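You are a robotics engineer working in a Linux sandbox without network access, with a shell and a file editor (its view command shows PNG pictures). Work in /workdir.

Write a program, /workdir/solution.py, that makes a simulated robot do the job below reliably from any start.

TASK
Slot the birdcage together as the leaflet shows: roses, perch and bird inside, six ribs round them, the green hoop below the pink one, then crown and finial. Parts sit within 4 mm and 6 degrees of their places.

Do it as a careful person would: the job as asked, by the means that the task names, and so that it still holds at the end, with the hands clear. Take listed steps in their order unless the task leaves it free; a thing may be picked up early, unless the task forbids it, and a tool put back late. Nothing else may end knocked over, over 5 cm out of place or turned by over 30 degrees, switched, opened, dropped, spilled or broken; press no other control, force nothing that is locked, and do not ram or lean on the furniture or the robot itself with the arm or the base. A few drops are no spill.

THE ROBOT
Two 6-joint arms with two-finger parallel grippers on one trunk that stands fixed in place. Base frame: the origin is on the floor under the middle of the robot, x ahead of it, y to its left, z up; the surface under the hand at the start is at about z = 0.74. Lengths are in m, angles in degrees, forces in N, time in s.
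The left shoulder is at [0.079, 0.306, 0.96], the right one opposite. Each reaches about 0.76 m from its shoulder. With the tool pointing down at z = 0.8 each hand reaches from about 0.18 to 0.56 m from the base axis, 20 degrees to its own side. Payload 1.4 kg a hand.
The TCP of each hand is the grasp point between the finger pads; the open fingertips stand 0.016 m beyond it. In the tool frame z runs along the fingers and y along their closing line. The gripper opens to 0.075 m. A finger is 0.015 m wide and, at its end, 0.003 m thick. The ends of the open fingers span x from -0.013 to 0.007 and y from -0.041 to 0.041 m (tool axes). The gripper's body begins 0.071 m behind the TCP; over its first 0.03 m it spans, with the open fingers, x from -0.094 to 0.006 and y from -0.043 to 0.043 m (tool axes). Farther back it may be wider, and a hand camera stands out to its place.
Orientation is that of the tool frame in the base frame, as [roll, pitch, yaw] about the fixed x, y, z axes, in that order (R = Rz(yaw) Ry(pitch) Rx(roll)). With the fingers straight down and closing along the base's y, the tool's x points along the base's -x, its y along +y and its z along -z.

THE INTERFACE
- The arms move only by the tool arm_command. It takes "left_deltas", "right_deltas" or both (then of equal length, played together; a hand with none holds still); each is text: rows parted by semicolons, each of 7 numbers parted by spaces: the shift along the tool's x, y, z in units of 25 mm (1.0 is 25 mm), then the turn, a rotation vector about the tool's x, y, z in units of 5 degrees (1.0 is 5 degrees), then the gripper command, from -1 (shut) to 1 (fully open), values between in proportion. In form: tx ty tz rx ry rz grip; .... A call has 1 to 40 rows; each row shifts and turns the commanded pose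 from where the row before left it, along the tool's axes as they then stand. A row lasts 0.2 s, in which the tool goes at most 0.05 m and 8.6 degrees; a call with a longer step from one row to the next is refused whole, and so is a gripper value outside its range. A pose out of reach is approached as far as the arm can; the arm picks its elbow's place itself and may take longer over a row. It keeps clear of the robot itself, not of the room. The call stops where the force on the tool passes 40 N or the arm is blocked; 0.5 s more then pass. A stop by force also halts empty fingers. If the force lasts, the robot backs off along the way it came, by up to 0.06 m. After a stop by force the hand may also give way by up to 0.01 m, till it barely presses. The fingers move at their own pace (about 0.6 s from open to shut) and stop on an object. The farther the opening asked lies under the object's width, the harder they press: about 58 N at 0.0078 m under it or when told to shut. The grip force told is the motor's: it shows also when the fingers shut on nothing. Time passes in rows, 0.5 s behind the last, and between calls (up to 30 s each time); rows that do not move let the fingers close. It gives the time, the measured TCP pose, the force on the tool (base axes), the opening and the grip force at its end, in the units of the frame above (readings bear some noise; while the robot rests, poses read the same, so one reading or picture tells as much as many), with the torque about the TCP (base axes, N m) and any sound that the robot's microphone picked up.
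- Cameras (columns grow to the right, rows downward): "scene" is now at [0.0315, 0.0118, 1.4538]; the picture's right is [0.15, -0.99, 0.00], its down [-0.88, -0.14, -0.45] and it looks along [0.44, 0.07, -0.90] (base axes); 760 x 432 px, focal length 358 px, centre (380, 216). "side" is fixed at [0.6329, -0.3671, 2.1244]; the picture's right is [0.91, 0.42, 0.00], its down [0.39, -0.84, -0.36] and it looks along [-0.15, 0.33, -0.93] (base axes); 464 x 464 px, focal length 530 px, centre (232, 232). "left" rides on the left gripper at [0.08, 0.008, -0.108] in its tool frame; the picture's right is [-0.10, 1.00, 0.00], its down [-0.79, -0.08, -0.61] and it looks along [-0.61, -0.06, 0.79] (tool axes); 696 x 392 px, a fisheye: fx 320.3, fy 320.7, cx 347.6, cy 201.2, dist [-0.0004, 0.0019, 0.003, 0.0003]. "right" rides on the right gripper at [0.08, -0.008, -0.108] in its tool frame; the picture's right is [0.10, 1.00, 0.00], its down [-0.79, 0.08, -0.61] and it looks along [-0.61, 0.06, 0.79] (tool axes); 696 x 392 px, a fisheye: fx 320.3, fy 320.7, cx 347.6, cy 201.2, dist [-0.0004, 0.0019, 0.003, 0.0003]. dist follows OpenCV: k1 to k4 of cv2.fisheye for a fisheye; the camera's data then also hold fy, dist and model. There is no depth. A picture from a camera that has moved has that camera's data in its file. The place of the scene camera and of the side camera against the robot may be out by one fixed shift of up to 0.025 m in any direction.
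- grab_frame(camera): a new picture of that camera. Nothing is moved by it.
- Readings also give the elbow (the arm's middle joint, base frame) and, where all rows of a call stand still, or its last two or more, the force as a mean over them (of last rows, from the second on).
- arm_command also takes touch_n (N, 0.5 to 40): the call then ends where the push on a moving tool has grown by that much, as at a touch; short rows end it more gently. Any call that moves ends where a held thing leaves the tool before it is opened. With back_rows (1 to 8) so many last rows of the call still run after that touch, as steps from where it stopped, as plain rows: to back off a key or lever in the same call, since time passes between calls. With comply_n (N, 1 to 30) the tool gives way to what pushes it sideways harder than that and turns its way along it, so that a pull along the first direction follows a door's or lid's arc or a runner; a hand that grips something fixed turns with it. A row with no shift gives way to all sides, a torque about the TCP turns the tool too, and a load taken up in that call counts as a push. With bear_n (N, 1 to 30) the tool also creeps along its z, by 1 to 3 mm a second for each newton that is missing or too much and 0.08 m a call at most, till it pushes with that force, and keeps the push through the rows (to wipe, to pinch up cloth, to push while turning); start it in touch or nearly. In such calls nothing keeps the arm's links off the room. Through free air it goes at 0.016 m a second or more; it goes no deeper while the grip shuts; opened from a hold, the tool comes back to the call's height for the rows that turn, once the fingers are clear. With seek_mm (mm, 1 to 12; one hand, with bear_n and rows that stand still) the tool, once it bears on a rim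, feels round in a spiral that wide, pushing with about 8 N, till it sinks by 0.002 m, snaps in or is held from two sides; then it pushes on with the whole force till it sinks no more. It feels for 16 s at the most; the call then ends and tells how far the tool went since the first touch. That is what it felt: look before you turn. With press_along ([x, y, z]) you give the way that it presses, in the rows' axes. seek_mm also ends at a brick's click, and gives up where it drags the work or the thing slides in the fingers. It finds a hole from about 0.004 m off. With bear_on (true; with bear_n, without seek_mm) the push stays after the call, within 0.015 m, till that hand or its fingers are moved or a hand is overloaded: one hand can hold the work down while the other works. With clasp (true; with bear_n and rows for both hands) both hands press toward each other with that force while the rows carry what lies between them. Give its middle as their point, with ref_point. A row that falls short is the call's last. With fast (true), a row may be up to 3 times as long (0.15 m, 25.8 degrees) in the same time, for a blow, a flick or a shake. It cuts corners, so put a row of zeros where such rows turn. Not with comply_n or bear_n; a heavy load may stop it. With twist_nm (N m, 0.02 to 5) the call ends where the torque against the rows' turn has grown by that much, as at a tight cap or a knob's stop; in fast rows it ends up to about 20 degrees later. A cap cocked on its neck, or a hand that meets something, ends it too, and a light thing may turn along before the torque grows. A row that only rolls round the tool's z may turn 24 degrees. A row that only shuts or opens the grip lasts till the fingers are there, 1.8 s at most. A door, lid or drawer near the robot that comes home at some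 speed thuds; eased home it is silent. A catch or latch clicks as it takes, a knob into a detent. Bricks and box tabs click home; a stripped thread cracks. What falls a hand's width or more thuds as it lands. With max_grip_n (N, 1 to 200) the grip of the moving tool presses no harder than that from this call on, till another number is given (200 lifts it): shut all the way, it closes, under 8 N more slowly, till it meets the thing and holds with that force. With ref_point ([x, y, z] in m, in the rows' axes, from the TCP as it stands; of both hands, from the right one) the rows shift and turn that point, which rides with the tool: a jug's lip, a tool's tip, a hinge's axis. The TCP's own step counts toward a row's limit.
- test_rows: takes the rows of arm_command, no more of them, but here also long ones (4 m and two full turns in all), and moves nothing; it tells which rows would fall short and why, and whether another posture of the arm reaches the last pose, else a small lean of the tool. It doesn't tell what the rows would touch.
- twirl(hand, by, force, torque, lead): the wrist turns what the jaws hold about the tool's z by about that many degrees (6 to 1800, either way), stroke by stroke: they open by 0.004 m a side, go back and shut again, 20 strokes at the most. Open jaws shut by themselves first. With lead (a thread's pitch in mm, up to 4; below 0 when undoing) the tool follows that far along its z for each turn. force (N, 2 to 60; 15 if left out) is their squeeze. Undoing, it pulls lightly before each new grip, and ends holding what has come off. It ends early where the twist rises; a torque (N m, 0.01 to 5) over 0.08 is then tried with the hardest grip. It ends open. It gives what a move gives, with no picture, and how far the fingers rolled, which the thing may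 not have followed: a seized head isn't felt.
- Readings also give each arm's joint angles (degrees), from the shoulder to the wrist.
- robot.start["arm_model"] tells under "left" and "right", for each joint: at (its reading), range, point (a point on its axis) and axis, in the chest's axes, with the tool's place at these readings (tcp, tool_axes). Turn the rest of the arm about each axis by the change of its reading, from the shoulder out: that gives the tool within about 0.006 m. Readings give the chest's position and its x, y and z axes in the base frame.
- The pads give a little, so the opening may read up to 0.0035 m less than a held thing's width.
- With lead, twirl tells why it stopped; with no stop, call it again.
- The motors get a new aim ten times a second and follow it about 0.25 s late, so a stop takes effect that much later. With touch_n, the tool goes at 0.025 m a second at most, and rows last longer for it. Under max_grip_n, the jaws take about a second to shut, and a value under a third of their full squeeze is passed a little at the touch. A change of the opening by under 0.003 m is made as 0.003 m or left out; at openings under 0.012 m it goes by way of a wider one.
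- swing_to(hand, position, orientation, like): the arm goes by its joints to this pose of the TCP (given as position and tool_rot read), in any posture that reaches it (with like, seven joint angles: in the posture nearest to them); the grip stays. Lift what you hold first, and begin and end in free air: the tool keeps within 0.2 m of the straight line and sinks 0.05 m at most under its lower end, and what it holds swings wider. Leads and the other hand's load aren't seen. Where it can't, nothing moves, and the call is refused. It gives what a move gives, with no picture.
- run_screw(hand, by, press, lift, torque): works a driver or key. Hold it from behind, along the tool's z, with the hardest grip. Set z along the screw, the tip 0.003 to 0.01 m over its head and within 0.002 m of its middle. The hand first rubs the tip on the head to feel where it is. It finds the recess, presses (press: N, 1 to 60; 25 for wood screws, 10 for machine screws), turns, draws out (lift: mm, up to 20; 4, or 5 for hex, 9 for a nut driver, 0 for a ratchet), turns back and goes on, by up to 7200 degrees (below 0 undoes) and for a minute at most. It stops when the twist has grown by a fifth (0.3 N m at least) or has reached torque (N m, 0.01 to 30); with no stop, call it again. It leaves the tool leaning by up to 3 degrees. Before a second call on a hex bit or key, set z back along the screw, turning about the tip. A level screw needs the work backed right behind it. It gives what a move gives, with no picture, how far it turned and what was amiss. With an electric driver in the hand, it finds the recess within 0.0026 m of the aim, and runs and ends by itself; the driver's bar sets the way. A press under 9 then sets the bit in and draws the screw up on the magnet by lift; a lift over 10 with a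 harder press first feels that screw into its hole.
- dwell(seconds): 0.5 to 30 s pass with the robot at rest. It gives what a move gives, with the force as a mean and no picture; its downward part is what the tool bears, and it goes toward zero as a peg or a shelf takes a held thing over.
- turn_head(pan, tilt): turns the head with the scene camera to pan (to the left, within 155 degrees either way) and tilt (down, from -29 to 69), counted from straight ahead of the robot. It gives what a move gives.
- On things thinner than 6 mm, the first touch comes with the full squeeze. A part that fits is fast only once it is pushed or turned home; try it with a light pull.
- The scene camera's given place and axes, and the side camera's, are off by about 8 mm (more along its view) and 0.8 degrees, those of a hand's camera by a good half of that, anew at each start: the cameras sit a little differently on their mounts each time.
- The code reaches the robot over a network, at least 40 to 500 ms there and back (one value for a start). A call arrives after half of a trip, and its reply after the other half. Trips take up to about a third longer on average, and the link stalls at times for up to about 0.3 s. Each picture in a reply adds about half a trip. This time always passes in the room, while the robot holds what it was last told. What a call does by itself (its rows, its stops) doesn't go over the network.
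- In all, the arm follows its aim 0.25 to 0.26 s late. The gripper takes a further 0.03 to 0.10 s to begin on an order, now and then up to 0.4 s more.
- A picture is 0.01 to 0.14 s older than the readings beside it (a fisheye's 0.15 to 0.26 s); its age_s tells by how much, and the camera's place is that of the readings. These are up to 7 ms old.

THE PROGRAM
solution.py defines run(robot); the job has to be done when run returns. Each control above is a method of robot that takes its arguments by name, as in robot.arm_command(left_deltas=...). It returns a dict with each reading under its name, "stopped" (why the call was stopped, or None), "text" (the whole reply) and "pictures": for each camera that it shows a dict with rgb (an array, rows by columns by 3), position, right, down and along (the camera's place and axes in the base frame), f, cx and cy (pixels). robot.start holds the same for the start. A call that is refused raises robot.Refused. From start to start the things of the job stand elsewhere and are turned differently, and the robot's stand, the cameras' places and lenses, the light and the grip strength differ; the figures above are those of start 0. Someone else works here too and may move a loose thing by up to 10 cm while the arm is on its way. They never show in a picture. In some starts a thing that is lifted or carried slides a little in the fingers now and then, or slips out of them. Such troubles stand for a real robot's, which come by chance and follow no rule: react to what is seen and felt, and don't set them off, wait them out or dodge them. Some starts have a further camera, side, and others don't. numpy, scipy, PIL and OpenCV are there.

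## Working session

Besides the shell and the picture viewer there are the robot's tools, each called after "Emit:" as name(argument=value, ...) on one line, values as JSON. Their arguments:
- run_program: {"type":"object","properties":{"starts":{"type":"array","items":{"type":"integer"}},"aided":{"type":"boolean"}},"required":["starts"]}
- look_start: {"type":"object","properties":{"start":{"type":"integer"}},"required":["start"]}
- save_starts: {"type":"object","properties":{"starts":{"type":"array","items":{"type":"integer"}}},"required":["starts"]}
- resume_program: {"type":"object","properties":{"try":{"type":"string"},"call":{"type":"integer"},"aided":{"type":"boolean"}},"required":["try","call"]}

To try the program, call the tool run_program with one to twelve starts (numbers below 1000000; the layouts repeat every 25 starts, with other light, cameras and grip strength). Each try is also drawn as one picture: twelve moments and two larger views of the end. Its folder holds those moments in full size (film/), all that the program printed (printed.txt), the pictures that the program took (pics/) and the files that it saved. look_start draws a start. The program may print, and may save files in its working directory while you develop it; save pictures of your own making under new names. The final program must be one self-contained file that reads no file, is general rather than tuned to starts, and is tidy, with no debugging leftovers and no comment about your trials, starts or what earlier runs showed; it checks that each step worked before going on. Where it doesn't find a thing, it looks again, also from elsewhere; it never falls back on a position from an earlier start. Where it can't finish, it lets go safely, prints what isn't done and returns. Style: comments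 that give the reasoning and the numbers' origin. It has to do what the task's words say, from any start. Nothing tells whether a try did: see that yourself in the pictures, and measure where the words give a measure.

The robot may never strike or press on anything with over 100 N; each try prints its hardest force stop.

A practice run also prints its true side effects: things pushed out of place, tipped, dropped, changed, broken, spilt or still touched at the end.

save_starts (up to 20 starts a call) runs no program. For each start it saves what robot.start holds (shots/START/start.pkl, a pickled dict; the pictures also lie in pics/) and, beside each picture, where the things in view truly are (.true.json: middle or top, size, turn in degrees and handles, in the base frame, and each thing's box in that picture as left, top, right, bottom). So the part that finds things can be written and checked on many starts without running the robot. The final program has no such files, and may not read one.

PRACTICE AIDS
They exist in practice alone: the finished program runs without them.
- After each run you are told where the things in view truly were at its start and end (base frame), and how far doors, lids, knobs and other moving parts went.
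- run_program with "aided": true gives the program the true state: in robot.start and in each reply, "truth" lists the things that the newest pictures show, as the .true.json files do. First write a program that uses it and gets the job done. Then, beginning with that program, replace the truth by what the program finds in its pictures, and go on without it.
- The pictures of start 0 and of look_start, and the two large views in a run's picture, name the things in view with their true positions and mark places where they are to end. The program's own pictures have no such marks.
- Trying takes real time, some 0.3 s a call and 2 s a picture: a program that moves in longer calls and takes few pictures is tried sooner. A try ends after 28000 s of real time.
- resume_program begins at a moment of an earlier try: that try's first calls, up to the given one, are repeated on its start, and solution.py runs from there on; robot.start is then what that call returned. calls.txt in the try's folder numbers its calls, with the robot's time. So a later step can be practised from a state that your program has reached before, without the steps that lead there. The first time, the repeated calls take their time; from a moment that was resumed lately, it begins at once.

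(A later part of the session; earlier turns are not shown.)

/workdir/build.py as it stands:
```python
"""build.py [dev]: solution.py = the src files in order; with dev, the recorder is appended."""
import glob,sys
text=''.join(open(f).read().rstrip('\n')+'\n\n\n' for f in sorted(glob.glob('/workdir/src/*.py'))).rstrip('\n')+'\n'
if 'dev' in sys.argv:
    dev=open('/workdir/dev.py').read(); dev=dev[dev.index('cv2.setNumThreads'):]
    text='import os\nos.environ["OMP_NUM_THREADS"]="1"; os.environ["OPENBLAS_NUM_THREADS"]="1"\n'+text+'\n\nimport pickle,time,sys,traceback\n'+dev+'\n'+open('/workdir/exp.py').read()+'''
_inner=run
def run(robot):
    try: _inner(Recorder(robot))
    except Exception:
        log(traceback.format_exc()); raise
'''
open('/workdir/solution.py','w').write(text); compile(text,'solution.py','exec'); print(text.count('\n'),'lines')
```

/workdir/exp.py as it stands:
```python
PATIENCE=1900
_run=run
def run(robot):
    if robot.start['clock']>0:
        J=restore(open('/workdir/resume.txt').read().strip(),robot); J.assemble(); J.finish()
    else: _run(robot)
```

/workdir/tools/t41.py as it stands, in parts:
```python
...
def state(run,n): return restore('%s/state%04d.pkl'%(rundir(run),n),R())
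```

```bash
cd /workdir && sleep 200; cat /tmp/dry.txt | cut -c1-330
```

```text
0 rose t4/0s: PICK r l w27 @[-2,0,16] 30/90/r-5 o45 c1.2 -> in 30/15/r-5 o45 c1.8 
0 rose t32/5s: PICK r l w27 @[-2,0,17] 20/105/r-3 o45 c1.3 -> in 20/-15/r-3 o45 c1.9 
0 rose t65/9s: PICK r l w27 @[-2,0,17] 0/-15/r0 o45 c1.5 -> in 0/68/r0 o45 c2.0 
0 perch t87/12s: PICK p l w14 @[-3,0,22] 19/39/r-3 o32 c2.9 -> down 19/-51/r-3 PICK p r w16 @[-4,0,47] 21/129/r4 o34 c2.4 -> in 70/45/r-9 o34 c1.2 
0 bird t139/22s: PICK b r w53 @[0,5,24] 30/84/r-5 o71 c4.1 -> meet 5.8 55/100/r0 l w22 @[-3,0,14] 64/9/r7 o40 c1.5 -> in 30/-70/r-5 o40 c1.5 
0 rib t186/29s: PICK r l w4 @[3,0,74] 75/0/r-10 o22 c2.4 [RRT 3 0s] -> meet 6.8 75/-100/r-10 r w4 @[-8,0,120] 45/80/r-7 o22 c2.7 -> in 45/30/r-7 o22 c1.7 
0 rib t238/35s: PICK r l w4 @[-32,0,151] 15/0/r-3 o22 c3.1 -> meet 10.7 75/-80/r0 r w14 @[1,-9,73] 4/17/r0 o32 c6.7 [RRT 4 1s] [RRT 4 1s] -> in 75/60/r-10 o32 c2.9 
0 rib t292/43s: PICK r r w4 @[-2,0,71] 75/0/r-10 o22 c1.8 -> in 75/90/r-10 o22 c2.0 [RRT 4 1s] 
0 rib t322/49s: PICK r l w4 @[1,0,70] 45/0/r-7 o22 c1.2 -> in 45/30/r-7 o22 c1.1 
0 rib t354/52s: PICK r l w4 @[1,0,70] 45/0/r-7 o22 c1.2 -> in 45/-30/r-7 o22 c1.1 
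0 rib t376/55s: PICK r l w4 @[1,0,70] 45/0/r-7 o22 c1.0 -> in 45/-90/r-7 o22 c1.1 
0 green  t398/58s: PICK g l w14 @[-96,0,8] 35/0/r-6 o32 c1.9 -> in 35/0/r-6 o32 c2.0 
0 pink h t436/62s: PICK p r w14 @[-89,0,5] 35/0/r-6 o32 c2.7 -> in 35/0/r-6 o32 c1.1 
0 crown t469/65s: PICK c l w55 @[2,0,12] 20/-150/r3 o73 c3.4 -> in 20/30/r3 o73 c3.9 
0 finial t503/68s: PICK f l w16 @[-2,0,16] 20/-150/r3 o34 c1.5 -> in 20/30/r3 o34 c4.2 [RRT 3 0s] [RRT 3 0s] 
0 DONE 15/15 clock 551 calls 224 rows 1863 pics 174 cpu 71

1 rose t3/0s: PICK r l w27 @[-2,0,16] 40/30/r-6 o45 c1.2 -> in 40/-30/r-6 o45 c1.7 
1 rose t28/3s: PICK r l w27 @[-2,0,16] 40/-105/r-6 o45 c1.4 -> in 40/-45/r-6 o45 c1.7 
1 rose t57/7s: PICK r r w27 @[1,0,18] 9/179/r2 o45 c1.8 -> down 9/-61/r2 PICK r l w27 @[-2,0,15] 1/119/r0 o45 c1.8 -> in 60/-60/r-9 o45 c1.7 
1 perch t110/15s: PICK p r w14 @[4,0,25] 15/4/r0 o24 c6.3 -> down 15/56/r0 PICK p r w16 @[-4,0,47] 21/-30/r4 o34 c2.5 -> in 70/45/r-9 o34 c1.3 
1 bird t164/23s: PICK b r w2 @[-20,6,16] 16/-160/r-1 o20 c3.6 -> meet 7.4 55/100/r-7 l w14 @[10,-1,29] 63/-86/r-4 o32 c2.8 -> in 45/-50/r-7 o32 c1.0 
1 rib t216/31s: PICK r l w4 @[3,0,74] 75/0/r-10 o22 c3.3 -> meet 6.5 75/-80/r-10 r w4 @[-8,0,120] 45/100/r-7 o22 c2.7 -> in 45/30/r-7 o22 c1.7 
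1 rib t259/37s: PICK r l w4 @[3,0,74] 75/0/r-10 o22 c3.0 -> meet 8.6 75/-100/r-10 r w4 @[-8,0,121] 30/80/r-5 o22 c3.0 -> in 30/-30/r-5 o22 c2.0 
1 rib t309/43s: PICK r r w4 @[1,0,70] 45/0/r-7 o22 c1.1 -> in 45/90/r-7 o22 c1.1 [RRT 3 0s] 
1 rib t340/47s: PICK r r w4 @[1,0,45] 60/0/r-9 o22 c1.1 -> in 60/30/r-9 o22 c1.1 
1 rib t373/52s: PICK r l w4 @[1,0,45] 60/0/r-9 o22 c1.1 -> in 60/-30/r-9 o22 c1.0 
1 rib t400/56s: PICK r l w4 @[1,0,70] 45/0/r-7 o22 c0.9 -> in 45/-90/r-7 o22 c1.1 
1 green  t424/59s: PICK g r w14 @[-95,0,5] 40/0/r-6 o32 c2.5 -> in 40/0/r-6 o32 c1.2 
1 pink h t459/63s: PICK p r w14 @[-89,0,5] 35/0/r-6 o32 c2.2 -> in 35/0/r-6 o32 c1.0 
1 crown t484/67s: PICK c r w55 @[-3,0,12] 30/-75/r-5 o73 c3.1 -> in 30/30/r-5 o73 c1.4 
1 finial t515/71s: PICK f l w16 @[-1,0,13] 50/-60/r-8 o34 c1.6 [RRT 3 1s] -> in 50/-75/r-8 o34 c2.0 
1 DONE 15/15 clock 554 calls 233 rows 1839 pics 178 cpu 76

2 rose t5/0s: PICK r r w27 @[-2,0,16] 40/60/r-6 o45 c1.2 -> in 40/-30/r-6 o45 c1.7 
2 rose t33/4s: PICK r r w27 @[-2,0,17] 0/0/r0 o45 c1.3 -> in 0/14/r0 o45 c2.1 [RRT 3 3s] 
2 rose t61/10s: PICK r r w27 @[-2,0,16] 50/135/r-8 o45 c1.6 [RRT 4 2s] -> in 50/60/r-8 o45 c1.7 
2 perch t96/16s: PICK p l w16 @[-4,0,47] 21/100/r4 o34 c2.8 -> in 70/-60/r-9 o34 c1.2 
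2 bird t125/20s: PICK b r w2 @[-23,6,17] 25/152/r4 o20 c2.9 -> in 84/79/r-4 o20 c8.3 [RRT 3 1s] PICK b r w22 @[1,0,14] 30/-25/r-5 o40 c1.5 -> in 30/110/r-5 o40 c1.7 
2 rib t189/29s: PICK r l w12 @[2,-10,60] 60/-90/r9 o30 c4.1 [RRT 3 1s] -> meet 6.3 55/-100/r0 r w4 @[-8,0,120] 39/1/r4 o22 c2.7 [RRT 4 1s] [RRT 3 2s] -> in 45/30/r-7 o22 c1.7 
2 rib t247/38s: PICK r l w12 @[2,-10,60] 60/-90/r9 o30 c2.7 [RRT 3 0s] -> meet 8.5 75/-80/r0 r w4 @[-8,0,121] 53/-11/r8 o22 c2.8 [RRT 3 0s] [RRT 3 4s] -> in 30/-30/r-5 o22 c1.8 [RRT 4 3s] 
2 rib t312/51s: PICK r r w4 @[1,0,70] 45/0/r-7 o22 c1.1 [RRT None 6s] [HALF] [RRT 3 4s] -> in 45/90/r-7 o22 c1.1 [RRT 4 0s] 
2 rib t347/66s: PICK r r w4 @[1,0,70] 45/0/r-7 o22 c1.1 [RRT 3 1s] -> in 45/30/r-7 o22 c1.1 
2 rib t379/70s: PICK r l w4 @[1,0,70] 45/0/r-7 o22 c1.1 -> in 45/-30/r-7 o22 c1.1 
2 rib t406/74s: PICK r l w4 @[1,0,70] 45/0/r-7 o22 c0.9 -> in 45/-90/r-7 o22 c1.1 
2 green  t429/77s: PICK g r w14 @[-95,0,5] 40/0/r-6 o32 c3.2 -> in 40/0/r-6 o32 c1.7 
2 pink h t465/80s: PICK p r w14 @[-89,0,5] 30/0/r-5 o32 c2.1 -> in 30/0/r-5 o32 c1.1 
2 crown t490/83s: PICK c r w55 @[0,0,10] 22/-134/r3 o73 c2.2 -> in 20/-30/r3 o73 c4.3 
2 finial t522/85s: PICK f l w16 @[-1,0,13] 50/-135/r-8 o34 c1.4 -> in 50/-90/r-8 o34 c2.0 [RRT 3 0s] 
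2 DONE 15/15 clock 565 calls 222 rows 1940 pics 176 cpu 90

3 rose t3/0s: PICK r r w27 @[-2,0,16] 40/45/r-6 o45 c1.2 -> in 40/-30/r-6 o45 c1.7 
3 rose t29/3s: PICK r r w27 @[-2,0,16] 40/90/r-6 o45 c1.4 -> in 40/-45/r-6 o45 c1.7 
3 rose t54/7s: PICK r r w27 @[-2,0,16] 40/60/r-6 o45 c1.4 [RRT 3 0s] -> in 40/0/r-6 o45 c1.7 
3 perch t80/10s: PICK p r w14 @[4,0,24] 9/-61/r2 o32 c2.7 -> down 9/119/r2 PICK p r w16 @[-4,0,47] 21/-61/r4 o34 c2.4 -> in 70/45/r-9 o34 c1.2 
3 bird t136/18s: PICK b l w2 @[-22,6,16] 26/-54/r2 o20 c2.9 -> in 90/-10/r-4 o20 c8.0 PICK b r w14 @[10,-1,28] 60/100/r-9 o32 c3.1 [RRT 4 6s] [RRT 3 0s] -> in 60/-50/r-9 o32 c1.4 [RRT 3 0s] 
3 rib t209/32s: PICK r l w4 @[3,0,74] 75/0/r-10 o22 c1.9 -> meet 6.5 75/-80/r-10 r w4 @[-8,0,120] 45/100/r-7 o22 c2.7 [RRT 3 0s] -> in 45/30/r-7 o22 c1.7 
3 rib t256/37s: PICK r l w4 @[-32,0,150] 30/0/r-5 o22 c2.8 -> meet 11.8 75/-80/r0 r w14 @[1,-9,73] 8/25/r0 o32 c6.7 [RRT 4 3s] -> in 75/60/r-10 o32 c2.9 
3 rib t304/44s: PICK r r w4 @[1,0,45] 60/0/r-9 o22 c1.1 -> in 60/90/r-9 o22 c1.1 
3 rib t337/49s: PICK r r w4 @[1,0,45] 60/0/r-9 o22 c1.1 [RRT 3 1s] -> in 60/30/r-9 o22 c1.0 
3 rib t368/53s: PICK r l w4 @[1,0,45] 60/0/r-9 o22 c1.1 -> in 60/-30/r-9 o22 c1.0 
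3 rib t398/56s: PICK r l w4 @[1,0,45] 60/0/r-9 o22 c0.9 -> in 60/-90/r-9 o22 c1.1 
3 green  t421/58s: PICK g r w14 @[-95,0,5] 40/0/r-6 o32 c2.2 -> in 40/0/r-6 o32 c1.2 
3 pink h t448/61s: PICK p r w14 @[-89,0,5] 35/0/r-6 o32 c2.2 -> in 35/0/r-6 o32 c1.0 
3 crown t473/64s: PICK c r w55 @[-3,0,12] 30/-75/r-5 o73 c2.8 -> in 30/30/r-5 o73 c1.6 
3 finial t495/67s: PICK f l w16 @[-4,0,17] 50/-90/r-8 o34 c1.5 -> in 50/-45/r-8 o34 c1.6 
3 DONE 15/15 clock 531 calls 224 rows 1762 pics 180 cpu 71
```

```bash
cd /workdir && python build.py dev
```

```text
2494 lines
```

Emit:
run_program(starts=[25,28,44,30])

```text
start 25: the program ran to its end; ended at 1763 s after 797 calls; force stops 1, the hardest at 40 N; side effects: none; picture: runs/016_start25/film.png
truly, at the start (base frame, m): small pink rose middle [0.307, 0.44, 0.762], turned -162.0 degrees; small pink rose middle [0.27, 0.39, 0.762], turned -127.0 degrees; small pink rose middle [0.215, 0.01, 0.756], turned 21.0 degrees; gilt perch middle [0.324, 0.262, 0.754], turned 129.0 degrees; blue wooden bird middle [0.298, -0.102, 0.757], turned -2.0 degrees; white cage rib middle [0.437, 0.445, 0.839], turned 180.0 degrees; white cage rib middle [0.437, 0.399, 0.839], turned 180.0 degrees; white cage rib middle [0.437, 0.353, 0.839], turned 180.0 degrees; white cage rib middle [0.437, 0.307, 0.839], turned 180.0 degrees; white cage rib middle [0.437, 0.261, 0.839], turned 180.0 degrees; white cage rib middle [0.437, 0.215, 0.839], turned 180.0 degrees; green hoop middle [0.445, -0.117, 0.757], turned -90.0 degrees; pink hoop middle [0.445, -0.296, 0.757], turned -90.0 degrees; gilt crown middle [0.234, -0.194, 0.756], turned -17.0 degrees; white finial middle [0.202, -0.137, 0.76], turned 63.0 degrees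; teal craft board middle [0.4, 0.07, 0.753], turned -90.0 degrees
truly, at the end (base frame, m): small pink rose middle [0.465, 0.098, 0.778], turned 53.0 degrees; small pink rose middle [0.471, 0.048, 0.778], turned 28.0 degrees; small pink rose middle [0.426, 0.067, 0.778], turned -92.0 degrees; gilt perch middle [0.455, 0.071, 0.79], turned 96.0 degrees; blue wooden bird middle [0.497, 0.064, 0.785], turned -95.0 degrees; white cage rib middle [0.487, 0.096, 0.844], turned 38.0 degrees; white cage rib middle [0.492, 0.053, 0.845], turned -22.0 degrees; white cage rib middle [0.422, 0.046, 0.844], turned -143.0 degrees; white cage rib middle [0.45, 0.112, 0.844], turned 98.0 degrees; white cage rib middle [0.416, 0.086, 0.844], turned 158.0 degrees; white cage rib middle [0.46, 0.032, 0.844], turned -83.0 degrees; green hoop middle [0.455, 0.07, 0.809], turned -82.0 degrees; pink hoop middle [0.455, 0.069, 0.862], turned -80.0 degrees; gilt crown middle [0.316, -0.013, 0.756], turned -81.0 degrees; white finial middle [0.202, -0.137, 0.76], turned 63.0 degrees; teal craft board middle [0.4, 0.07, 0.753], turned -90.0 degrees
Trying again, as the left hand was stopped
Trying again, as the crown doesn't come to stand over its place
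Trying again, as the crown doesn't go into its place
Trying again, as the right hand met something on its way in to the crown
The pink hoop is out of its place again.
Trying again, as the fingers shut to 0 mm on the pink hoop
The green hoop is out of its place again.
Trying again, as the fingers shut to 0 mm on the green hoop
The rib is out of its place again.
The rib is out of its place again.
The rib is out of its place again.
The rib is out of its place again.
The rib is out of its place again.
Trying again, as the rib is no longer where it was
Trying again, as the left hand was stopped on its way: stopped in row 3 (left hand): the held thing left the tool; the commanded pose is now the measured one
The bird is out of its place again.
The rib is out of its place again.
Not in place: rose, bird, rib, rib, rib, rib, rib, rib, green hoop, pink hoop, crown, finial

start 28: the program ran to its end; ended at 1515 s after 854 calls; force stops 0; side effects: none; picture: runs/016_start28/film.png
truly, at the start (base frame, m): small pink rose middle [0.311, 0.127, 0.756], turned 103.0 degrees; small pink rose middle [0.316, -0.12, 0.756], turned 129.0 degrees; small pink rose middle [0.337, 0.224, 0.762], turned -9.0 degrees; gilt perch middle [0.33, 0.016, 0.755], turned 29.0 degrees; blue wooden bird middle [0.415, 0.136, 0.757], turned -144.0 degrees; white cage rib middle [0.536, 0.295, 0.839], turned -180.0 degrees; white cage rib middle [0.536, 0.249, 0.839], turned -180.0 degrees; white cage rib middle [0.536, 0.203, 0.839], turned -180.0 degrees; white cage rib middle [0.536, 0.157, 0.839], turned -180.0 degrees; white cage rib middle [0.536, 0.111, 0.839], turned -180.0 degrees; white cage rib middle [0.536, 0.065, 0.839], turned -180.0 degrees; green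 hoop middle [0.545, -0.267, 0.757], turned -90.0 degrees; pink hoop middle [0.545, -0.446, 0.757], turned -90.0 degrees; gilt crown middle [0.328, -0.328, 0.756], turned -51.0 degrees; white finial middle [0.31, -0.232, 0.76], turned -180.0 degrees; teal craft board middle [0.5, -0.08, 0.753], turned -90.0 degrees
truly, at the end (base frame, m): small pink rose middle [0.54, -0.109, 0.78], turned 123.0 degrees; small pink rose middle [0.494, -0.087, 0.778], turned -159.0 degrees; small pink rose middle [0.537, -0.061, 0.778], turned 11.0 degrees; gilt perch middle [0.523, -0.087, 0.79], turned 3.0 degrees; blue wooden bird middle [0.532, -0.13, 0.787], turned 161.0 degrees; white cage rib middle [0.559, -0.065, 0.844], turned 31.0 degrees; white cage rib middle [0.56, -0.107, 0.844], turned -28.0 degrees; white cage rib middle [0.537, 0.203, 0.839], turned -180.0 degrees; white cage rib middle [0.537, 0.157, 0.839], turned -180.0 degrees; white cage rib middle [0.437, 0.011, 0.748], turned 146.0 degrees; white cage rib middle [0.524, -0.128, 0.844], turned -88.0 degrees; green hoop middle [0.545, -0.267, 0.757], turned -90.0 degrees; pink hoop middle [0.545, -0.446, 0.757], turned -90.0 degrees; gilt crown middle [0.328, -0.328, 0.756], turned -51.0 degrees; white finial middle [0.31, -0.232, 0.76], turned -180.0 degrees; birdcage floor middle [0.523, -0.087, 0.758], turned -89.0 degrees
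Trying again, as the bird could not be lifted
Trying again, as the rib has turned too far in the fingers
Trying again, as the rib doesn't go into its place
Trying again, as the rib doesn't go into its place
Trying again, as the rib doesn't go into its place
Trying again, as the rib doesn't go into its place
The rose is out of its place again.
The rose is out of its place again.
The rose is out of its place again.
The bird is out of its place again.
The rib is out of its place again.
The rib is out of its place again.
Trying again, as the rose is no longer where it was
The perch is out of its place again.
Trying again, as the rose is no longer where it was
The rib is out of its place again.
Trying again, as the rose is no longer where it was
Trying again, as the rose is no longer where it was
Trying again, as the rose is no longer where it was
Trying again, as the rose is no longer where it was
Trying again, as the rose is no longer where it was
Trying again, as the rose is no longer where it was
Trying again, as the rose is no longer where it was
Trying again, as the rose is no longer where it was
Not in place: rose, rose, rose, perch, bird, rib, rib, rib, rib, rib, rib, green hoop, pink hoop, crown, finial

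start 44: the program ran to its end; ended at 754 s after 453 calls; force stops 0; side effects: none; picture: runs/016_start44/film.png
truly, at the start (base frame, m): small pink rose middle [0.325, 0.101, 0.762], turned 119.0 degrees; small pink rose middle [0.324, 0.053, 0.762], turned 9.0 degrees; small pink rose middle [0.322, 0.178, 0.762], turned -63.0 degrees; gilt perch middle [0.304, -0.083, 0.751], turned 106.0 degrees; blue wooden bird middle [0.353, -0.226, 0.757], turned 59.0 degrees; white cage rib middle [0.537, 0.395, 0.839], turned 180.0 degrees; white cage rib middle [0.537, 0.349, 0.839], turned 180.0 degrees; white cage rib middle [0.537, 0.303, 0.839], turned 180.0 degrees; white cage rib middle [0.537, 0.257, 0.839], turned 180.0 degrees; white cage rib middle [0.537, 0.211, 0.839], turned 180.0 degrees; white cage rib middle [0.537, 0.165, 0.839], turned 180.0 degrees; green hoop middle [0.545, -0.167, 0.757], turned -90.0 degrees; pink hoop middle [0.545, -0.346, 0.757], turned -90.0 degrees; gilt crown middle [0.374, -0.287, 0.756], turned 140.0 degrees; white finial middle [0.327, -0.021, 0.766], turned 90.0 degrees; teal craft board middle [0.5, 0.02, 0.753], turned -90.0 degrees
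truly, at the end (base frame, m): small pink rose middle [0.506, 0.02, 0.778], turned 134.0 degrees; small pink rose middle [0.55, -0.005, 0.778], turned -22.0 degrees; small pink rose middle [0.55, 0.045, 0.778], turned -108.0 degrees; gilt perch middle [0.535, 0.02, 0.79], turned 125.0 degrees; blue wooden bird middle [0.535, 0.02, 0.834], turned -70.0 degrees; white cage rib middle [0.571, 0.04, 0.844], turned 30.0 degrees; white cage rib middle [0.571, 0.0, 0.844], turned -31.0 degrees; white cage rib middle [0.535, 0.061, 0.844], turned 90.0 degrees; white cage rib middle [0.499, 0.041, 0.844], turned 150.0 degrees; white cage rib middle [0.499, -0.001, 0.844], turned -150.0 degrees; white cage rib middle [0.535, -0.021, 0.844], turned -90.0 degrees; green hoop middle [0.536, 0.021, 0.809], turned -90.0 degrees; pink hoop middle [0.536, 0.021, 0.862], turned -90.0 degrees; gilt crown middle [0.535, 0.018, 0.936], turned 127.0 degrees; white finial middle [0.535, 0.018, 0.959], turned 90.0 degrees
Trying again, as the fingers shut to 1 mm on the bird
The birdcage is together.

start 30: the program ran to its end; ended at 592 s after 273 calls; force stops 0; side effects: none; picture: runs/016_start30/film.png
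truly, at the start (base frame, m): small pink rose middle [0.21, -0.071, 0.756], turned -51.0 degrees; small pink rose middle [0.283, 0.196, 0.762], turned 73.0 degrees; small pink rose middle [0.213, 0.14, 0.756], turned 47.0 degrees; gilt perch middle [0.265, 0.272, 0.755], turned 120.0 degrees; blue wooden bird middle [0.329, -0.205, 0.757], turned 56.0 degrees; white cage rib middle [0.437, 0.345, 0.839], turned 180.0 degrees; white cage rib middle [0.437, 0.299, 0.839], turned 180.0 degrees; white cage rib middle [0.437, 0.253, 0.839], turned 180.0 degrees; white cage rib middle [0.437, 0.207, 0.839], turned 180.0 degrees; white cage rib middle [0.437, 0.161, 0.839], turned 180.0 degrees; white cage rib middle [0.437, 0.115, 0.839], turned 180.0 degrees; green hoop middle [0.445, -0.217, 0.757], turned -90.0 degrees; pink hoop middle [0.445, -0.396, 0.757], turned -90.0 degrees; gilt crown middle [0.224, -0.195, 0.756], turned -150.0 degrees; white finial middle [0.259, -0.285, 0.766], turned 145.0 degrees; birdcage floor middle [0.435, -0.03, 0.758], turned -90.0 degrees
truly, at the end (base frame, m): small pink rose middle [0.45, -0.055, 0.778], turned 69.0 degrees; small pink rose middle [0.45, -0.005, 0.778], turned 58.0 degrees; small pink rose middle [0.406, -0.03, 0.778], turned 106.0 degrees; gilt perch middle [0.435, -0.03, 0.79], turned 41.0 degrees; blue wooden bird middle [0.322, 0.057, 0.756], turned 18.0 degrees; white cage rib middle [0.437, 0.345, 0.839], turned 180.0 degrees; white cage rib middle [0.437, 0.299, 0.839], turned 180.0 degrees; white cage rib middle [0.437, 0.253, 0.839], turned 180.0 degrees; white cage rib middle [0.437, 0.207, 0.839], turned 180.0 degrees; white cage rib middle [0.437, 0.161, 0.839], turned 180.0 degrees; white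 cage rib middle [0.437, 0.115, 0.839], turned 180.0 degrees; green hoop middle [0.445, -0.217, 0.757], turned -90.0 degrees; pink hoop middle [0.445, -0.396, 0.757], turned -90.0 degrees; gilt crown middle [0.224, -0.195, 0.756], turned -150.0 degrees; white finial middle [0.259, -0.285, 0.766], turned 145.0 degrees
Trying again, as the fingers shut to 1 mm on the bird
Trying again, as the fingers shut to 1 mm on the bird
Trying again, as the fingers shut to 1 mm on the bird
Trying again, as the fingers shut to 1 mm on the bird
Trying again, as the fingers shut to 1 mm on the bird
Trying again, as the fingers shut to 1 mm on the bird
Trying again, as the fingers shut to 1 mm on the bird
Trying again, as the fingers shut to 1 mm on the bird
Trying again, as the right hand was stopped on its way: stopped in row 6 (right hand): the held thing left the tool; the commanded pose is now the measured one
Trying again, as the fingers shut to 1 mm on the bird
Trying again, as the fingers shut to 1 mm on the bird
Not in place: bird, rib, rib, rib, rib, rib, rib, green hoop, pink hoop, crown, finial
```

```bash
cd /workdir; grep DONE /tmp/dry.txt; grep -n -E "Trying|OUT OF|too many|NO WATCH|Error" /tmp/dry.txt | cut -c1-300 | head -20; grep -E "FILL|  pick|hand_over|  insert|set_down|PRINT|=verify" runs/016_start25/log.txt | cut -c1-190
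```

```text
0 DONE 15/15 clock 551 calls 224 rows 1863 pics 174 cpu 71
1 DONE 15/15 clock 554 calls 233 rows 1839 pics 178 cpu 76
2 DONE 15/15 clock 565 calls 222 rows 1940 pics 176 cpu 90
3 DONE 15/15 clock 531 calls 224 rows 1762 pics 180 cpu 71
4 DONE 15/15 clock 458 calls 203 rows 1480 pics 166 cpu 52
5 DONE 15/15 clock 573 calls 228 rows 1957 pics 180 cpu 80
6 DONE 15/15 clock 545 calls 219 rows 1852 pics 176 cpu 86
7 DONE 15/15 clock 579 calls 237 rows 1951 pics 184 cpu 121
8 DONE 15/15 clock 554 calls 225 rows 1870 pics 174 cpu 70
9 DONE 15/15 clock 592 calls 228 rows 2049 pics 175 cpu 84
10 DONE 15/15 clock 560 calls 228 rows 1890 pics 180 cpu 51
12 DONE 15/15 clock 548 calls 227 rows 1833 pics 180 cpu 65
13 DONE 15/15 clock 550 calls 230 rows 1834 pics 182 cpu 97
14 DONE 15/15 clock 520 calls 213 rows 1752 pics 170 cpu 61
15 DONE 15/15 clock 488 calls 213 rows 1591 pics 170 cpu 56
16 DONE 15/15 clock 553 calls 215 rows 1905 pics 170 cpu 72
17 DONE 15/15 clock 547 calls 225 rows 1839 pics 174 cpu 76
18 DONE 15/15 clock 552 calls 225 rows 1860 pics 174 cpu 57
19 DONE 15/15 clock 482 calls 211 rows 1568 pics 170 cpu 59
20 DONE 15/15 clock 563 calls 220 rows 1939 pics 170 cpu 70
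21 DONE 15/15 clock 582 calls 231 rows 1986 pics 180 cpu 69
22 DONE 15/15 clock 519 calls 217 rows 1730 pics 176 cpu 47
24 DONE 15/15 clock 499 calls 215 rows 1635 pics 176 cpu 42
11 DONE 15/15 clock 607 calls 244 rows 2059 pics 182 cpu 66
23 DONE 15/15 clock 569 calls 231 rows 1922 pics 180 cpu 51
208:13 rose t63/12s: PICK r r w27 @[-2,0,16] 40/90/r-6 o45 c1.2 [RRT None 5s] [HALF] [RRT None 5s] Trying again, as the left hand can't get out of the way
   97 FILL 0 rose t=9
   98   pick rose at [-128.5  370.4    8. ] tilt 0.0 yaw 0.0: l w27 @[-2, 0, 16] 40/90/r-6 open 45 c1.3
  204   insert l w27 @[0, -3, 15] 44/-61/r-7 open 45 c1.9
  354    =verify rose off [0.4 0.4]
  354 FILL 1 rose t=85
  355   pick rose at [-164.7  320.     8. ] tilt 0.0 yaw 0.0: l w27 @[-2, 0, 17] 20/105/r-3 open 45 c1.3
  392   insert l w27 @[0, -2, 16] 21/-102/r-4 open 45 c2.0
  584    =verify rose off [0.9 0.8]
  584 FILL 2 rose t=136
  584   pick rose at [-219.   -59.2    2. ] tilt 0.0 yaw 0.0: l w27 @[-1, 0, 18] 10/180/r2 open 45 c1.4
  634   insert l w27 @[-1, 0, 18] 10/59/r2 open 45 c2.2
  770    =verify rose off [0.8 0.8]
  770 FILL 3 perch t=176
  773   pick perch at [-126.5  179.     9.1] tilt 91.0 yaw -141.4 axis 39: l w14 @[-3, 0, 22] 19/39/r-3 open 32 c2.9
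  842   set_down l w14 @[-4, 0, 21] 19/-51/r-3 open 32 c1.9
  913   pick perch at [-116.7  -83.2    9.1] tilt 91.0 yaw 128.4 axis -52: r w16 @[-4, 0, 47] 21/128/r4 open 34 c2.4
  949   pick perch at [-120.2 -112.8    9.1] tilt 91.0 yaw 126.3 axis -54: r w16 @[2, 0, 50] 41/126/r-7 open 34 c3.9
 1029   insert r w16 @[-3, 0, 50] 49/120/r8 open 34 c3.1
 1170    =verify perch off [1.2 0.3]
 1170 FILL 4 bird t=264
 1171   pick bird at [-135.7 -159.6   14.7] tilt 103.5 yaw -2.4 axis -93: r w53 @[0, 5, 23] 14/103/r-2 open 71 c4.4
 1253   hand_over giver 35/102/r0 [ -82. -151.  174.] taker l w22 @[-3, 0, 14] 79/-6/r5 open 40 c1.5 c7.4
 1371   insert l w22 @[-2, 0, 14] 30/-68/r-5 open 40 c1.6
 1504    =verify bird off [3.8 2.7]
 1516 FILL 5 rib t=336
 1517   pick rib at [-13.9 375.2  20. ] tilt 0.3 yaw 179.6: l w4 @[3, 0, 74] 75/0/r-10 open 22.0 c2.0
 1544   hand_over giver 75/-78/r-8 [ -25. -230.  124.] taker r w4 @[-8, 0, 120] 53/68/r-6 open 22 c2.7 c6.8
 1633   insert r w4 @[-8, 0, 120] 45/30/r-7 open 22 c1.7
 1737    =verify rib off [0.6 0.2]
 1737 FILL 6 rib t=408
 1738   pick rib at [-13.6 329.3  20.1] tilt 0.1 yaw -180.0: l w4 @[-32, 0, 151] 15/0/r-3 open 22.0 c3.1
 1777   hand_over giver 75/-78/r0 [ -25. -230.   84.] taker r w14 @[1, -9, 73] 4/14/r0 open 32 c6.7 c10.7
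 1988   insert r w14 @[1, -10, 73] 74/61/r-10 open 32 c1.7
 2206    =verify rib off [0.7 0.7]
 2206 FILL 7 rib t=489
 2206   pick rib at [-14.4 144.8  20.1] tilt 0.1 yaw -179.7: r w4 @[-2, 0, 71] 75/0/r-10 open 22.0 c1.8
 2262   insert r w4 @[-3, 1, 70] 73/86/r-10 open 22 c1.7
 2426    =verify rib off [0.5 0.8]
 2426 FILL 8 rib t=532
 2426   pick rib at [-13.7 283.1  20.1] tilt 0.1 yaw 179.9: l w4 @[1, 0, 70] 45/0/r-7 open 22.0 c1.2
 2464   insert l w4 @[0, 0, 69] 45/30/r-7 open 22 c1.1
 2598    =verify rib off [0.9 0.5]
 2598 FILL 9 rib t=573
 2599   pick rib at [-14.2 191.   20. ] tilt 0.1 yaw -179.7: l w4 @[1, 0, 70] 45/0/r-7 open 22.0 c1.2
 2635   insert l w4 @[0, 0, 69] 45/-30/r-7 open 22 c1.1
 2735    =verify rib off [0.8 0.7]
 2735 FILL 10 rib t=602
 2735   pick rib at [-13.9 237.   20.1] tilt 0.1 yaw -179.7: l w4 @[1, 0, 70] 45/0/r-7 open 22.0 c1.0
 2771   insert l w4 @[0, 0, 68] 45/-90/r-7 open 22 c1.1
 2891    =verify rib off [1.1 0.6]
 2891 FILL 11 green hoop t=632
 2891   pick green hoop at [  10.4 -187.2    8.6] tilt 0.5 yaw 0.0: l w14 @[-95, 0, 5] 36/0/r-6 open 32 c2.4
 2939   insert l w15 @[-95, 0, 5] 35/0/r-6 open 33 c2.0
 3107    =verify green hoop off [1.  0.2]
 3107 FILL 12 pink hoop t=686
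 3107   pick pink hoop at [  10.5 -365.8    8.6] tilt 0.6 yaw -0.2: r w14 @[-89, 0, 5] 30/0/r-5 open 32 c2.6
 3139   insert r w15 @[-89, 0, 5] 30/1/r-5 open 33 c1.4
 3299    =verify pink hoop off [1.  0.6]
 3299 FILL 13 crown t=731
 3300   pick crown at [-200.7 -263.5   11.2] tilt 180.0 yaw 180.0 axis 0: r w55 @[-1, 0, 1] 10/-135/r2 open 73 c3.0
 3360   hand_over giver 75/62/r-5 [ -25. -230.  174.] taker l w55 @[-3, 0, 8] 55/-100/r6 open 73 c1.7 c5.7
 3447   insert l w55 @[2, 2, 7] 42/-30/r-7 open 73 c1.5
 3983 PRINT Trying again, as the left hand was stopped
 3986   insert l w55 @[-1, 2, 5] 38/-85/r-6 open 73 c1.6
 5177 PRINT Trying again, as the crown doesn't come to stand over its place
 5181   insert l w55 @[-2, 0, -2] 44/26/r-7 open 73 c2.8
 5555 PRINT Trying again, as the crown doesn't go into its place
 5559   hand_over giver 75/-38/r-5 [ -25. -230.   84.] taker r w55 @[3, 0, 6] 58/96/r8 open 73 c0.2 c3.9
 5689 PRINT Trying again, as the right hand met something on its way in to the crown
 5691   set_down l wNone @None 0/0/r0 open 71.6 c1.0
 5790 PRINT The pink hoop is out of its place again.
 5790 FILL 12 pink hoop t=1010
 5790   pick pink hoop at [  0.7   6.2 113.2] tilt 0.1 yaw -0.4: l w14 @[-89, 0, 4] 45/0/r-7 open 32 c1.2
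 5824 PRINT Trying again, as the fingers shut to 0 mm on the pink hoop
 5845 PRINT The green hoop is out of its place again.
 5845 FILL 11 green hoop t=1030
 5846   pick green hoop at [ 0.9  6.4 59.9] tilt 0.3 yaw -0.1: r w14 @[-96, 0, 8] 40/0/r6 open 32 c5.9
 5896 PRINT Trying again, as the fingers shut to 0 mm on the green hoop
 5923 PRINT The rib is out of its place again.
 5923 PRINT The rib is out of its place again.
 5923 PRINT The rib is out of its place again.
 5924 PRINT The rib is out of its place again.
 5924 PRINT The rib is out of its place again.
 6395 FILL 5 rib t=1222
 6395   pick rib at [ 50.3 -28.6  25.8] tilt 0.5 yaw -29.4: l w4 @[-6, 0, 115] 30/-29/r-5 open 22.0 c1.6
 6447 PRINT Trying again, as the rib is no longer where it was
 6509 PRINT Trying again, as the left hand was stopped on its way: stopped in row 3 (left hand): the held thing left the tool; the commanded pose is now the measured one
 6528 PRINT The bird is out of its place again.
 6528 PRINT The rib is out of its place again.
 7936 PRINT Not in place: rose, bird, rib, rib, rib, rib, rib, rib, green hoop, pink hoop, crown, finial
```

View /workdir/runs/016_start25/film.png

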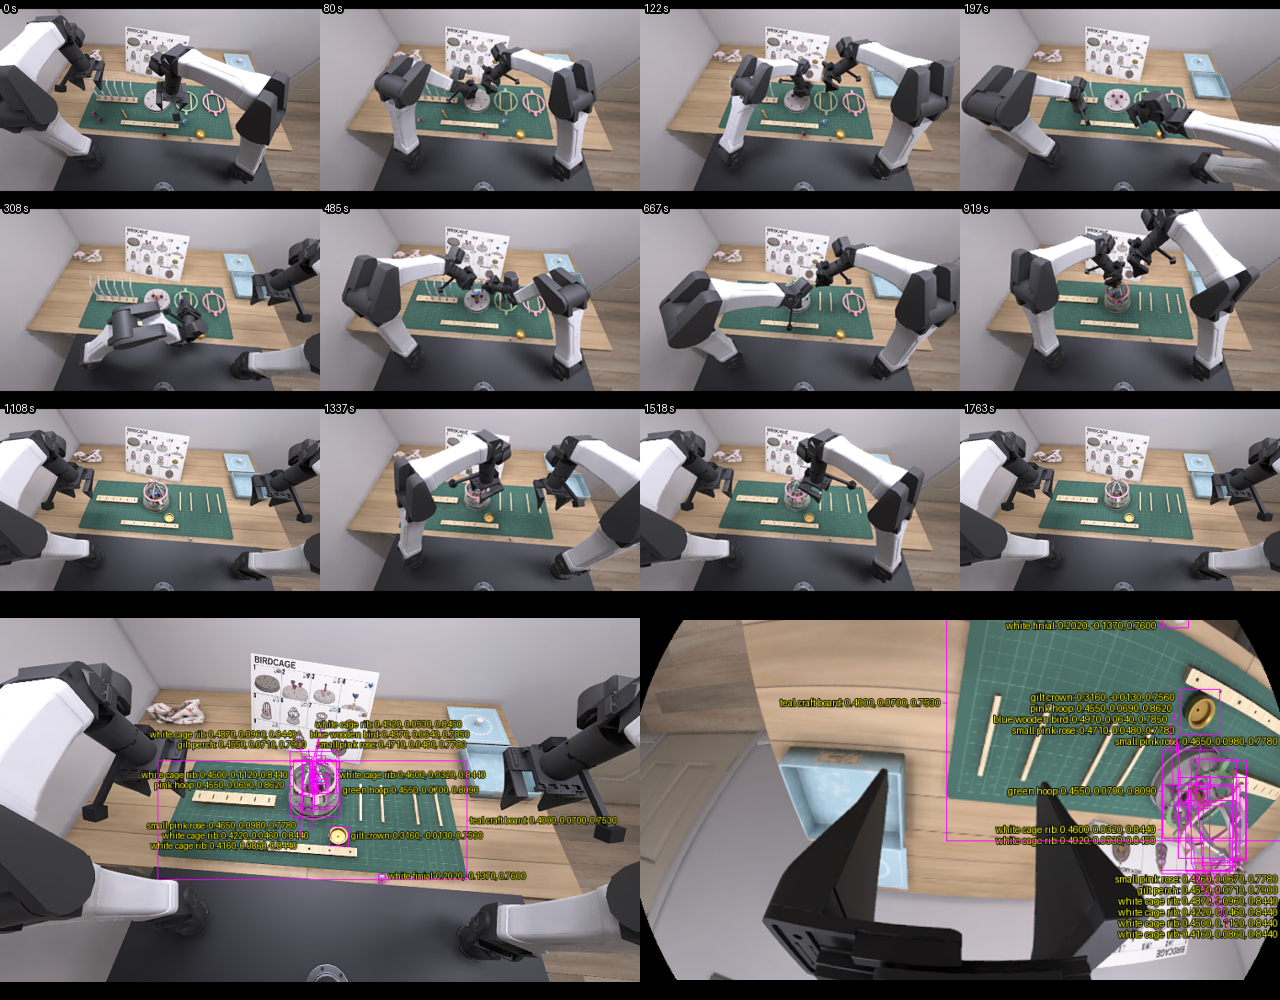

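```bash
cd /workdir && cat tools/lg.sh; awk '$1>=3299 && $1<=4100' runs/016_start25/log.txt | cut -c1-200
```

```text
#!/bin/bash
# lg.sh RUN START from_call to_call : log between two call numbers
awk -v a=$3 -v b=$4 '{ if (match($0,/#[0-9]+ /)) n=substr($0,RSTART+1,RLENGTH-2)+0; if (n>=a && n<=b) print substr($0,7,'${5:-150}') }' /workdir/runs/$(printf %03d $1)_start$2/log.txt | sed 's/  */ /g'
 3299    =refit pink hoop sup 0.77 n 385 off  [  0.8   0.5 113.3] tilt 0.4 yaw 0.4
 3299    =verify pink hoop off [1.  0.6]
 3299 FILL 13 crown t=731
 3299   fetch  [state 421] t=731
 3300   pick crown at [-200.7 -263.5   11.2] tilt 180.0 yaw 180.0 axis 0: r w55 @[-1, 0, 1] 10/-135/r2 open 73 c3.0
 3310      #422 arm r 11  F [ 1.  1. -1.] w 72.5/0N 
 3312      #423 shot 177 r [ 1.1  1.5 -0.3  0.2 -0.2  0. ] 
 3313    =sight True [-200.9 -264.    11.1] tilt 180.0 yaw 180.0 axis 0
 3320      #424 arm r 8 {'touch_n': 10} F [0. 1. 4.] w 72.5/0N 
 3342      #425 arm r 1 {'max_grip_n': 7} F [2. 2. 5.] w 54.2/7N 
 3351      #426 arm r 1 {'max_grip_n': 200} F [ 1. -1.  4.] w 53.6/54N 
 3356      #427 arm r 4  F [-0. -1.  0.] w 53.6/54N 
 3358      #428 shot 178 r [-0.2  0.1 -0.1 -0.   0.   0. ] 
 3359    =measure sup 0.93 dP [ 0.8 -0.4 -0.2 -1.3 -3.6 -0.3] [-201.  -264.6   39.2] tilt 176.2 yaw 179.9 axis 66
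 3359   pass_on  [state 428] t=745
 3360   hand_over giver 75/62/r-5 [ -25. -230.  174.] taker l w55 @[-3, 0, 8] 55/-100/r6 open 73 c1.7 c5.7
 3378      #429 arm r 17  F [ 1. -0. -0.] w 53.6/54N 
 3394      #430 arm l 21  F [1. 1. 0.] w 72.5/0N 
 3396      #431 shot 179 r [ 0.  -0.5  0.  -0.  -0.3 -0. ] 
 3400      #432 shot 180 l [ 1.6  1.2 -1.2  0.2  0.1  0.1] 
 3400    =measure sup 0.59 dP [-0.2 -0.3 -0.9 -2.7  3.7 -0.4] [ -22.7 -225.1  171.6] tilt 96.6 yaw 143.1 axis 55
 3409      #433 arm l 2  F [ 4. -2. -1.] w 72.5/0N 
 3414      #434 arm l 8 {'touch_n': 10} F [-2.  1. -0.] w 72.5/0N 
 3419      #435 arm l 1 {'max_grip_n': 7} F [ 2. -2.  0.] w 54.6/6N 
 3424      #436 arm l 1 {'max_grip_n': 200} F [-2.  1. -1.] w 53.6/57N 
 3427      #437 arm r 1 {'max_grip_n': 200} F [-1.  1. -0.] w 71.6/0N 
 3430      #438 arm r 4  F [ 1. -0.  0.] w 71.6/0N 
 3432      #439 shot 181 l [-0.3 -0.2 -0.3 -0.   0.1 -0.1] 
 3435      #440 shot 182 r [-0.1 -0.1  0.2  0.  -0.1 -0. ] 
 3436    =measure sup 0.59 dP [-1.6  0.2 -0.3 -0.1 -8.6  0.6] [ -21.4 -224.8  170.8] tilt 89.1 yaw 148.9 axis 59
 3447      #441 arm r 12  F [ 0.  1. -2.] w 71.6/0N 
 3447   pass_on  [state 441] t=772
 3447   insert l w55 @[2, 2, 7] 42/-30/r-7 open 73 c1.5
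 3459      #442 arm l 18  F [ 2. -2.  1.] w 53.6/57N 
 3470      #443 arm r 14  F [-3. -2. -4.] w 71.6/0N 
 3470    =watch True 36/90/r-6 [ -7. -95. 311.]
 3472      #444 shot 183 l [ 0.1  0.5  0.6 -0.1 -0.   0.1] 
 3475      #445 shot 184 r [-0.1 -0.4  0.7  0.1 -0.1  0.1] 
 3476    =measure sup 0.48 dP [ 0.6 -0.4  1.7  0.5  4.9 -0.5] tip [-0.4 -1.1] h 21.5 lean [1.7 5. ]
 3487      #446 arm l 4 {'touch_n': 15.0} F [-0.  0.  5.] w 53.6/57N 
 3494      #447 arm l 1  F [-3.  2.  5.] w 53.6/57N 
 3502      #448 arm l 1  F [-4.  2.  7.] w 53.6/57N 
 3505      #449 shot 185 l [ 0.8 -0.1  2.  -0.3 -0.3  0.1] 
 3509      #450 shot 186 r [ 0.1 -0.3 -0.1 -0.   0.  -0. ] 
 3512    =measure sup 0.44 dP [-0.2 -0.3 -0.2  0.2 -0.5 -0.5] tip [ 4.5 -2.5] h 19.3 lean [-1.4 -1.6]
 3545      #451 arm l 2 {'touch_n': 15.0} F [-4.  2. 10.] w 53.6/57N 
 3553      #452 arm l 1  F [-4.  1. 14.] w 53.6/57N 
 3562      #453 arm l 1  F [-5.  2. 14.] w 53.6/57N 
 3565      #454 shot 187 l [ 1.2  0.   1.8 -0.2 -0.3  0.1] 
 3570      #455 shot 188 r [ 0.1 -0.1  0.1 -0.  -0.  -0. ] 
 3571    =measure sup 0.49 dP [-1.4  0.5  0.6 -0.1 -6.2  0.8] tip [ 5.8 -2.7] h 17.7 lean [-3.1 -7. ]
 3597      #456 arm l 6 {'touch_n': 15.0} F [-4.  3. 18.] w 53.6/56N 
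 3607      #457 arm l 1  F [-3.  1. 18.] w 53.6/57N 
 3616      #458 arm l 1  F [-3.  2. 18.] w 53.6/57N 
 3619      #459 shot 189 l [ 2.2 -0.3  3.3 -0.3 -0.6  0.1] 
 3624      #460 shot 190 r [ 0.  0.  0. -0. -0. -0.] 
 3624    =measure sup 0.60 dP [ 3.4  1.5 -1.   0.3  2.3 -1.7] tip [2.6 0.4] h 15.7 lean [-0.9  2. ]
 3638      #461 arm l 2 {'touch_n': 15.0} F [-2.  1. 18.] w 53.6/57N 
 3644      #462 arm l 1  F [-1.  2. 18.] w 53.6/56N 
 3650      #463 arm l 1  F [ 0.  2. 18.] w 53.6/57N 
 3653      #464 shot 191 l [ 2.6  1.4  1.4  0.1 -0.5  0.5] 
 3658      #465 shot 192 r [-0.  0.  0. -0. -0. -0.] 
 3659    =measure sup 0.57 dP [ 0.3 -0.1 -0.4  0.4  0.1 -0.2] tip [3.8 1.7] h 15.5 lean [-0.2 -0.7]
 3672      #466 arm l 2 {'touch_n': 15.0} F [ 1.  3. 21.] w 53.6/57N 
 3680      #467 arm l 1  F [ 2.  4. 19.] w 53.6/56N 
 3689      #468 arm l 1  F [ 2.  3. 20.] w 53.6/56N 
 3692      #469 shot 193 l [ 0.8 -0.2  1.4 -0.2 -0.2  0.1] 
 3697      #470 shot 194 r [ 0. -0. -0. -0. -0. -0.] 
 3698    =measure sup 0.59 dP [ 0.5  0.2 -0.7 -0.   0.4 -0.2] tip [2.1 1.4] h 15.4 lean [ 0.1 -0.4]
 3709      #471 arm l 1 {'touch_n': 15.0} F [ 2.  5. 20.] w 53.6/57N 
 3717      #472 arm l 1  F [ 3.  4. 20.] w 53.6/56N 
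 3725      #473 arm l 1  F [ 3.  5. 21.] w 53.6/57N 
 3728      #474 shot 195 l [ 0.7 -0.5  1.8 -0.2 -0.2 -0. ] 
 3732      #475 shot 196 r [ 0.  0. -0.  0. -0. -0.] 
 3732    =measure sup 0.56 dP [ 0.5  0.4 -0.7  0.   0.3 -0.4] tip [1.3 0.8] h 15.0 lean [-0.4 -0.4]
 3771      #476 arm l 15  F [-1.  4. 26.] w 53.6/57N 
 3818      #477 arm l 21  F [ 2.  4. 24.] w 53.6/57N 
 3821      #478 shot 197 l [ 1.2 -0.8  3.2 -0.3 -0.4 -0. ] 
 3825      #479 shot 198 r [-0.1  0.1  0.   0.   0.   0. ] 
 3825    =measure sup 0.63 dP [-2.7 -0.2 -1.1 -0.4 -7.2  0.1] tip [ 7.2 -4.9] h 16.4 lean [-4.9 -8.4]
 3850      #480 arm l 8 {'touch_n': 15.0} F [-3.  5. 29.] w 53.6/57N 
 3858      #481 arm l 1  F [-0.  4. 31.] w 53.6/56N 
 3866      #482 arm l 1  F [-1.  4. 30.] w 53.6/57N 
 3869      #483 shot 199 l [ 1.6  1.3  3.4 -0.2 -0.5  0.3] 
 3874      #484 shot 200 r [-0.   0.1  0.   0.   0.   0. ] 
 3874    =measure sup 0.62 dP [-0.6 -0.2  0.7 -0.4 -0.5  0.6] tip [ 3.9 -0.7] h 16.1 lean [-0.1 -1.7]
 3886      #485 arm l 1 {'touch_n': 15.0} F [ 0.  4. 33.] w 53.6/57N 
 3896      #486 arm l 1  F [-2.  6. 34.] w 53.6/57N 
 3904      #487 arm l 1  F [-2.  5. 33.] w 53.6/58N 
 3907      #488 shot 201 l [ 0.7  0.1  1.3 -0.1 -0.2  0.1] 
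 3912      #489 shot 202 r [-0.1  0.   0.   0.  -0.   0. ] 
 3912    =measure sup 0.60 dP [-0.2 -0.  -0.2  0.3  0.4 -0.1] tip [ 3.2 -1.1] h 16.1 lean [-0.7 -0.2]
 3926      #490 arm l 1 {'touch_n': 15.0} F [ 1.  6. 36.] w 53.9/57N 
 3934      #491 arm l 1  F [-0.  7. 35.] w 53.9/57N 
 3944      #492 arm l 1  F [-1.  6. 36.] w 53.9/57N 
 3946      #493 shot 203 l [ 0.3 -0.2  0.9 -0.1 -0.2  0. ] 
 3950      #494 shot 204 r [-0.  0.  0. -0. -0.  0.] 
 3951    =measure sup 0.63 dP [-0.5 -0.2 -0.2  1.2  0.3 -1.1] tip [ 3.2 -1.5] h 16.0 lean [-1.5  0.1]
 3964      #495 arm l 1 {'touch_n': 15.0} F [ 3.  6. 37.] w 53.9/57N 
 3972      #496 arm l 1  F [ 1.  8. 37.] w 53.9/58N 
 3983      #497 arm l 1  F [-1.  2.  8.] w 53.9/58N stopped in row 1 (left hand): the force on the tool passed its limit at 40 N (the readings are from after the stop); the commanded pose is now the m
 3983 PRINT Trying again, as the left hand was stopped
 3983   pass_on  [state 497] t=831
 3986      #498 shot 205 l [-3.5  1.6 -6.4  0.7  1.  -0.1] 
 3986    =measure sup 0.57 dP [ 0.4  0.2 -0.6  1.2  2.2 -0.8] tip [14.2 -2.9] h 21.7 lean [-1.  -1.7]
 3986   insert l w55 @[-1, 2, 5] 38/-85/r-6 open 73 c1.6
 4025      #499 arm l 13  F [2. 0. 4.] w 53.3/54N 
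 4026    =watch True 36/90/r-6 [ -8. -96. 310.]
 4038      #500 shot 206 l [ 1.   2.6 -0.2  0.   0.1  0.3] 
 4043      #501 shot 207 r [-0.   0.1  0.  -0.  -0.   0. ] 
 4044    =measure sup 0.55 dP [ 2.  -0.4 -1.4 -0.7  6.9  0.5] tip [-5.9  5.8] h 14.8 lean [7.1 1.2]
 4077      #502 arm l 6 {'touch_n': 15.0} F [2. 0. 6.] w 53.0/53N 
 4086      #503 arm l 1  F [-1.  1.  6.] w 53.0/54N 
 4094      #504 arm l 1  F [2. 0. 7.] w 53.0/54N 
 4096      #505 shot 208 l [-0.8 -1.1  0.4 -0.3  0.1 -0.3] 
```

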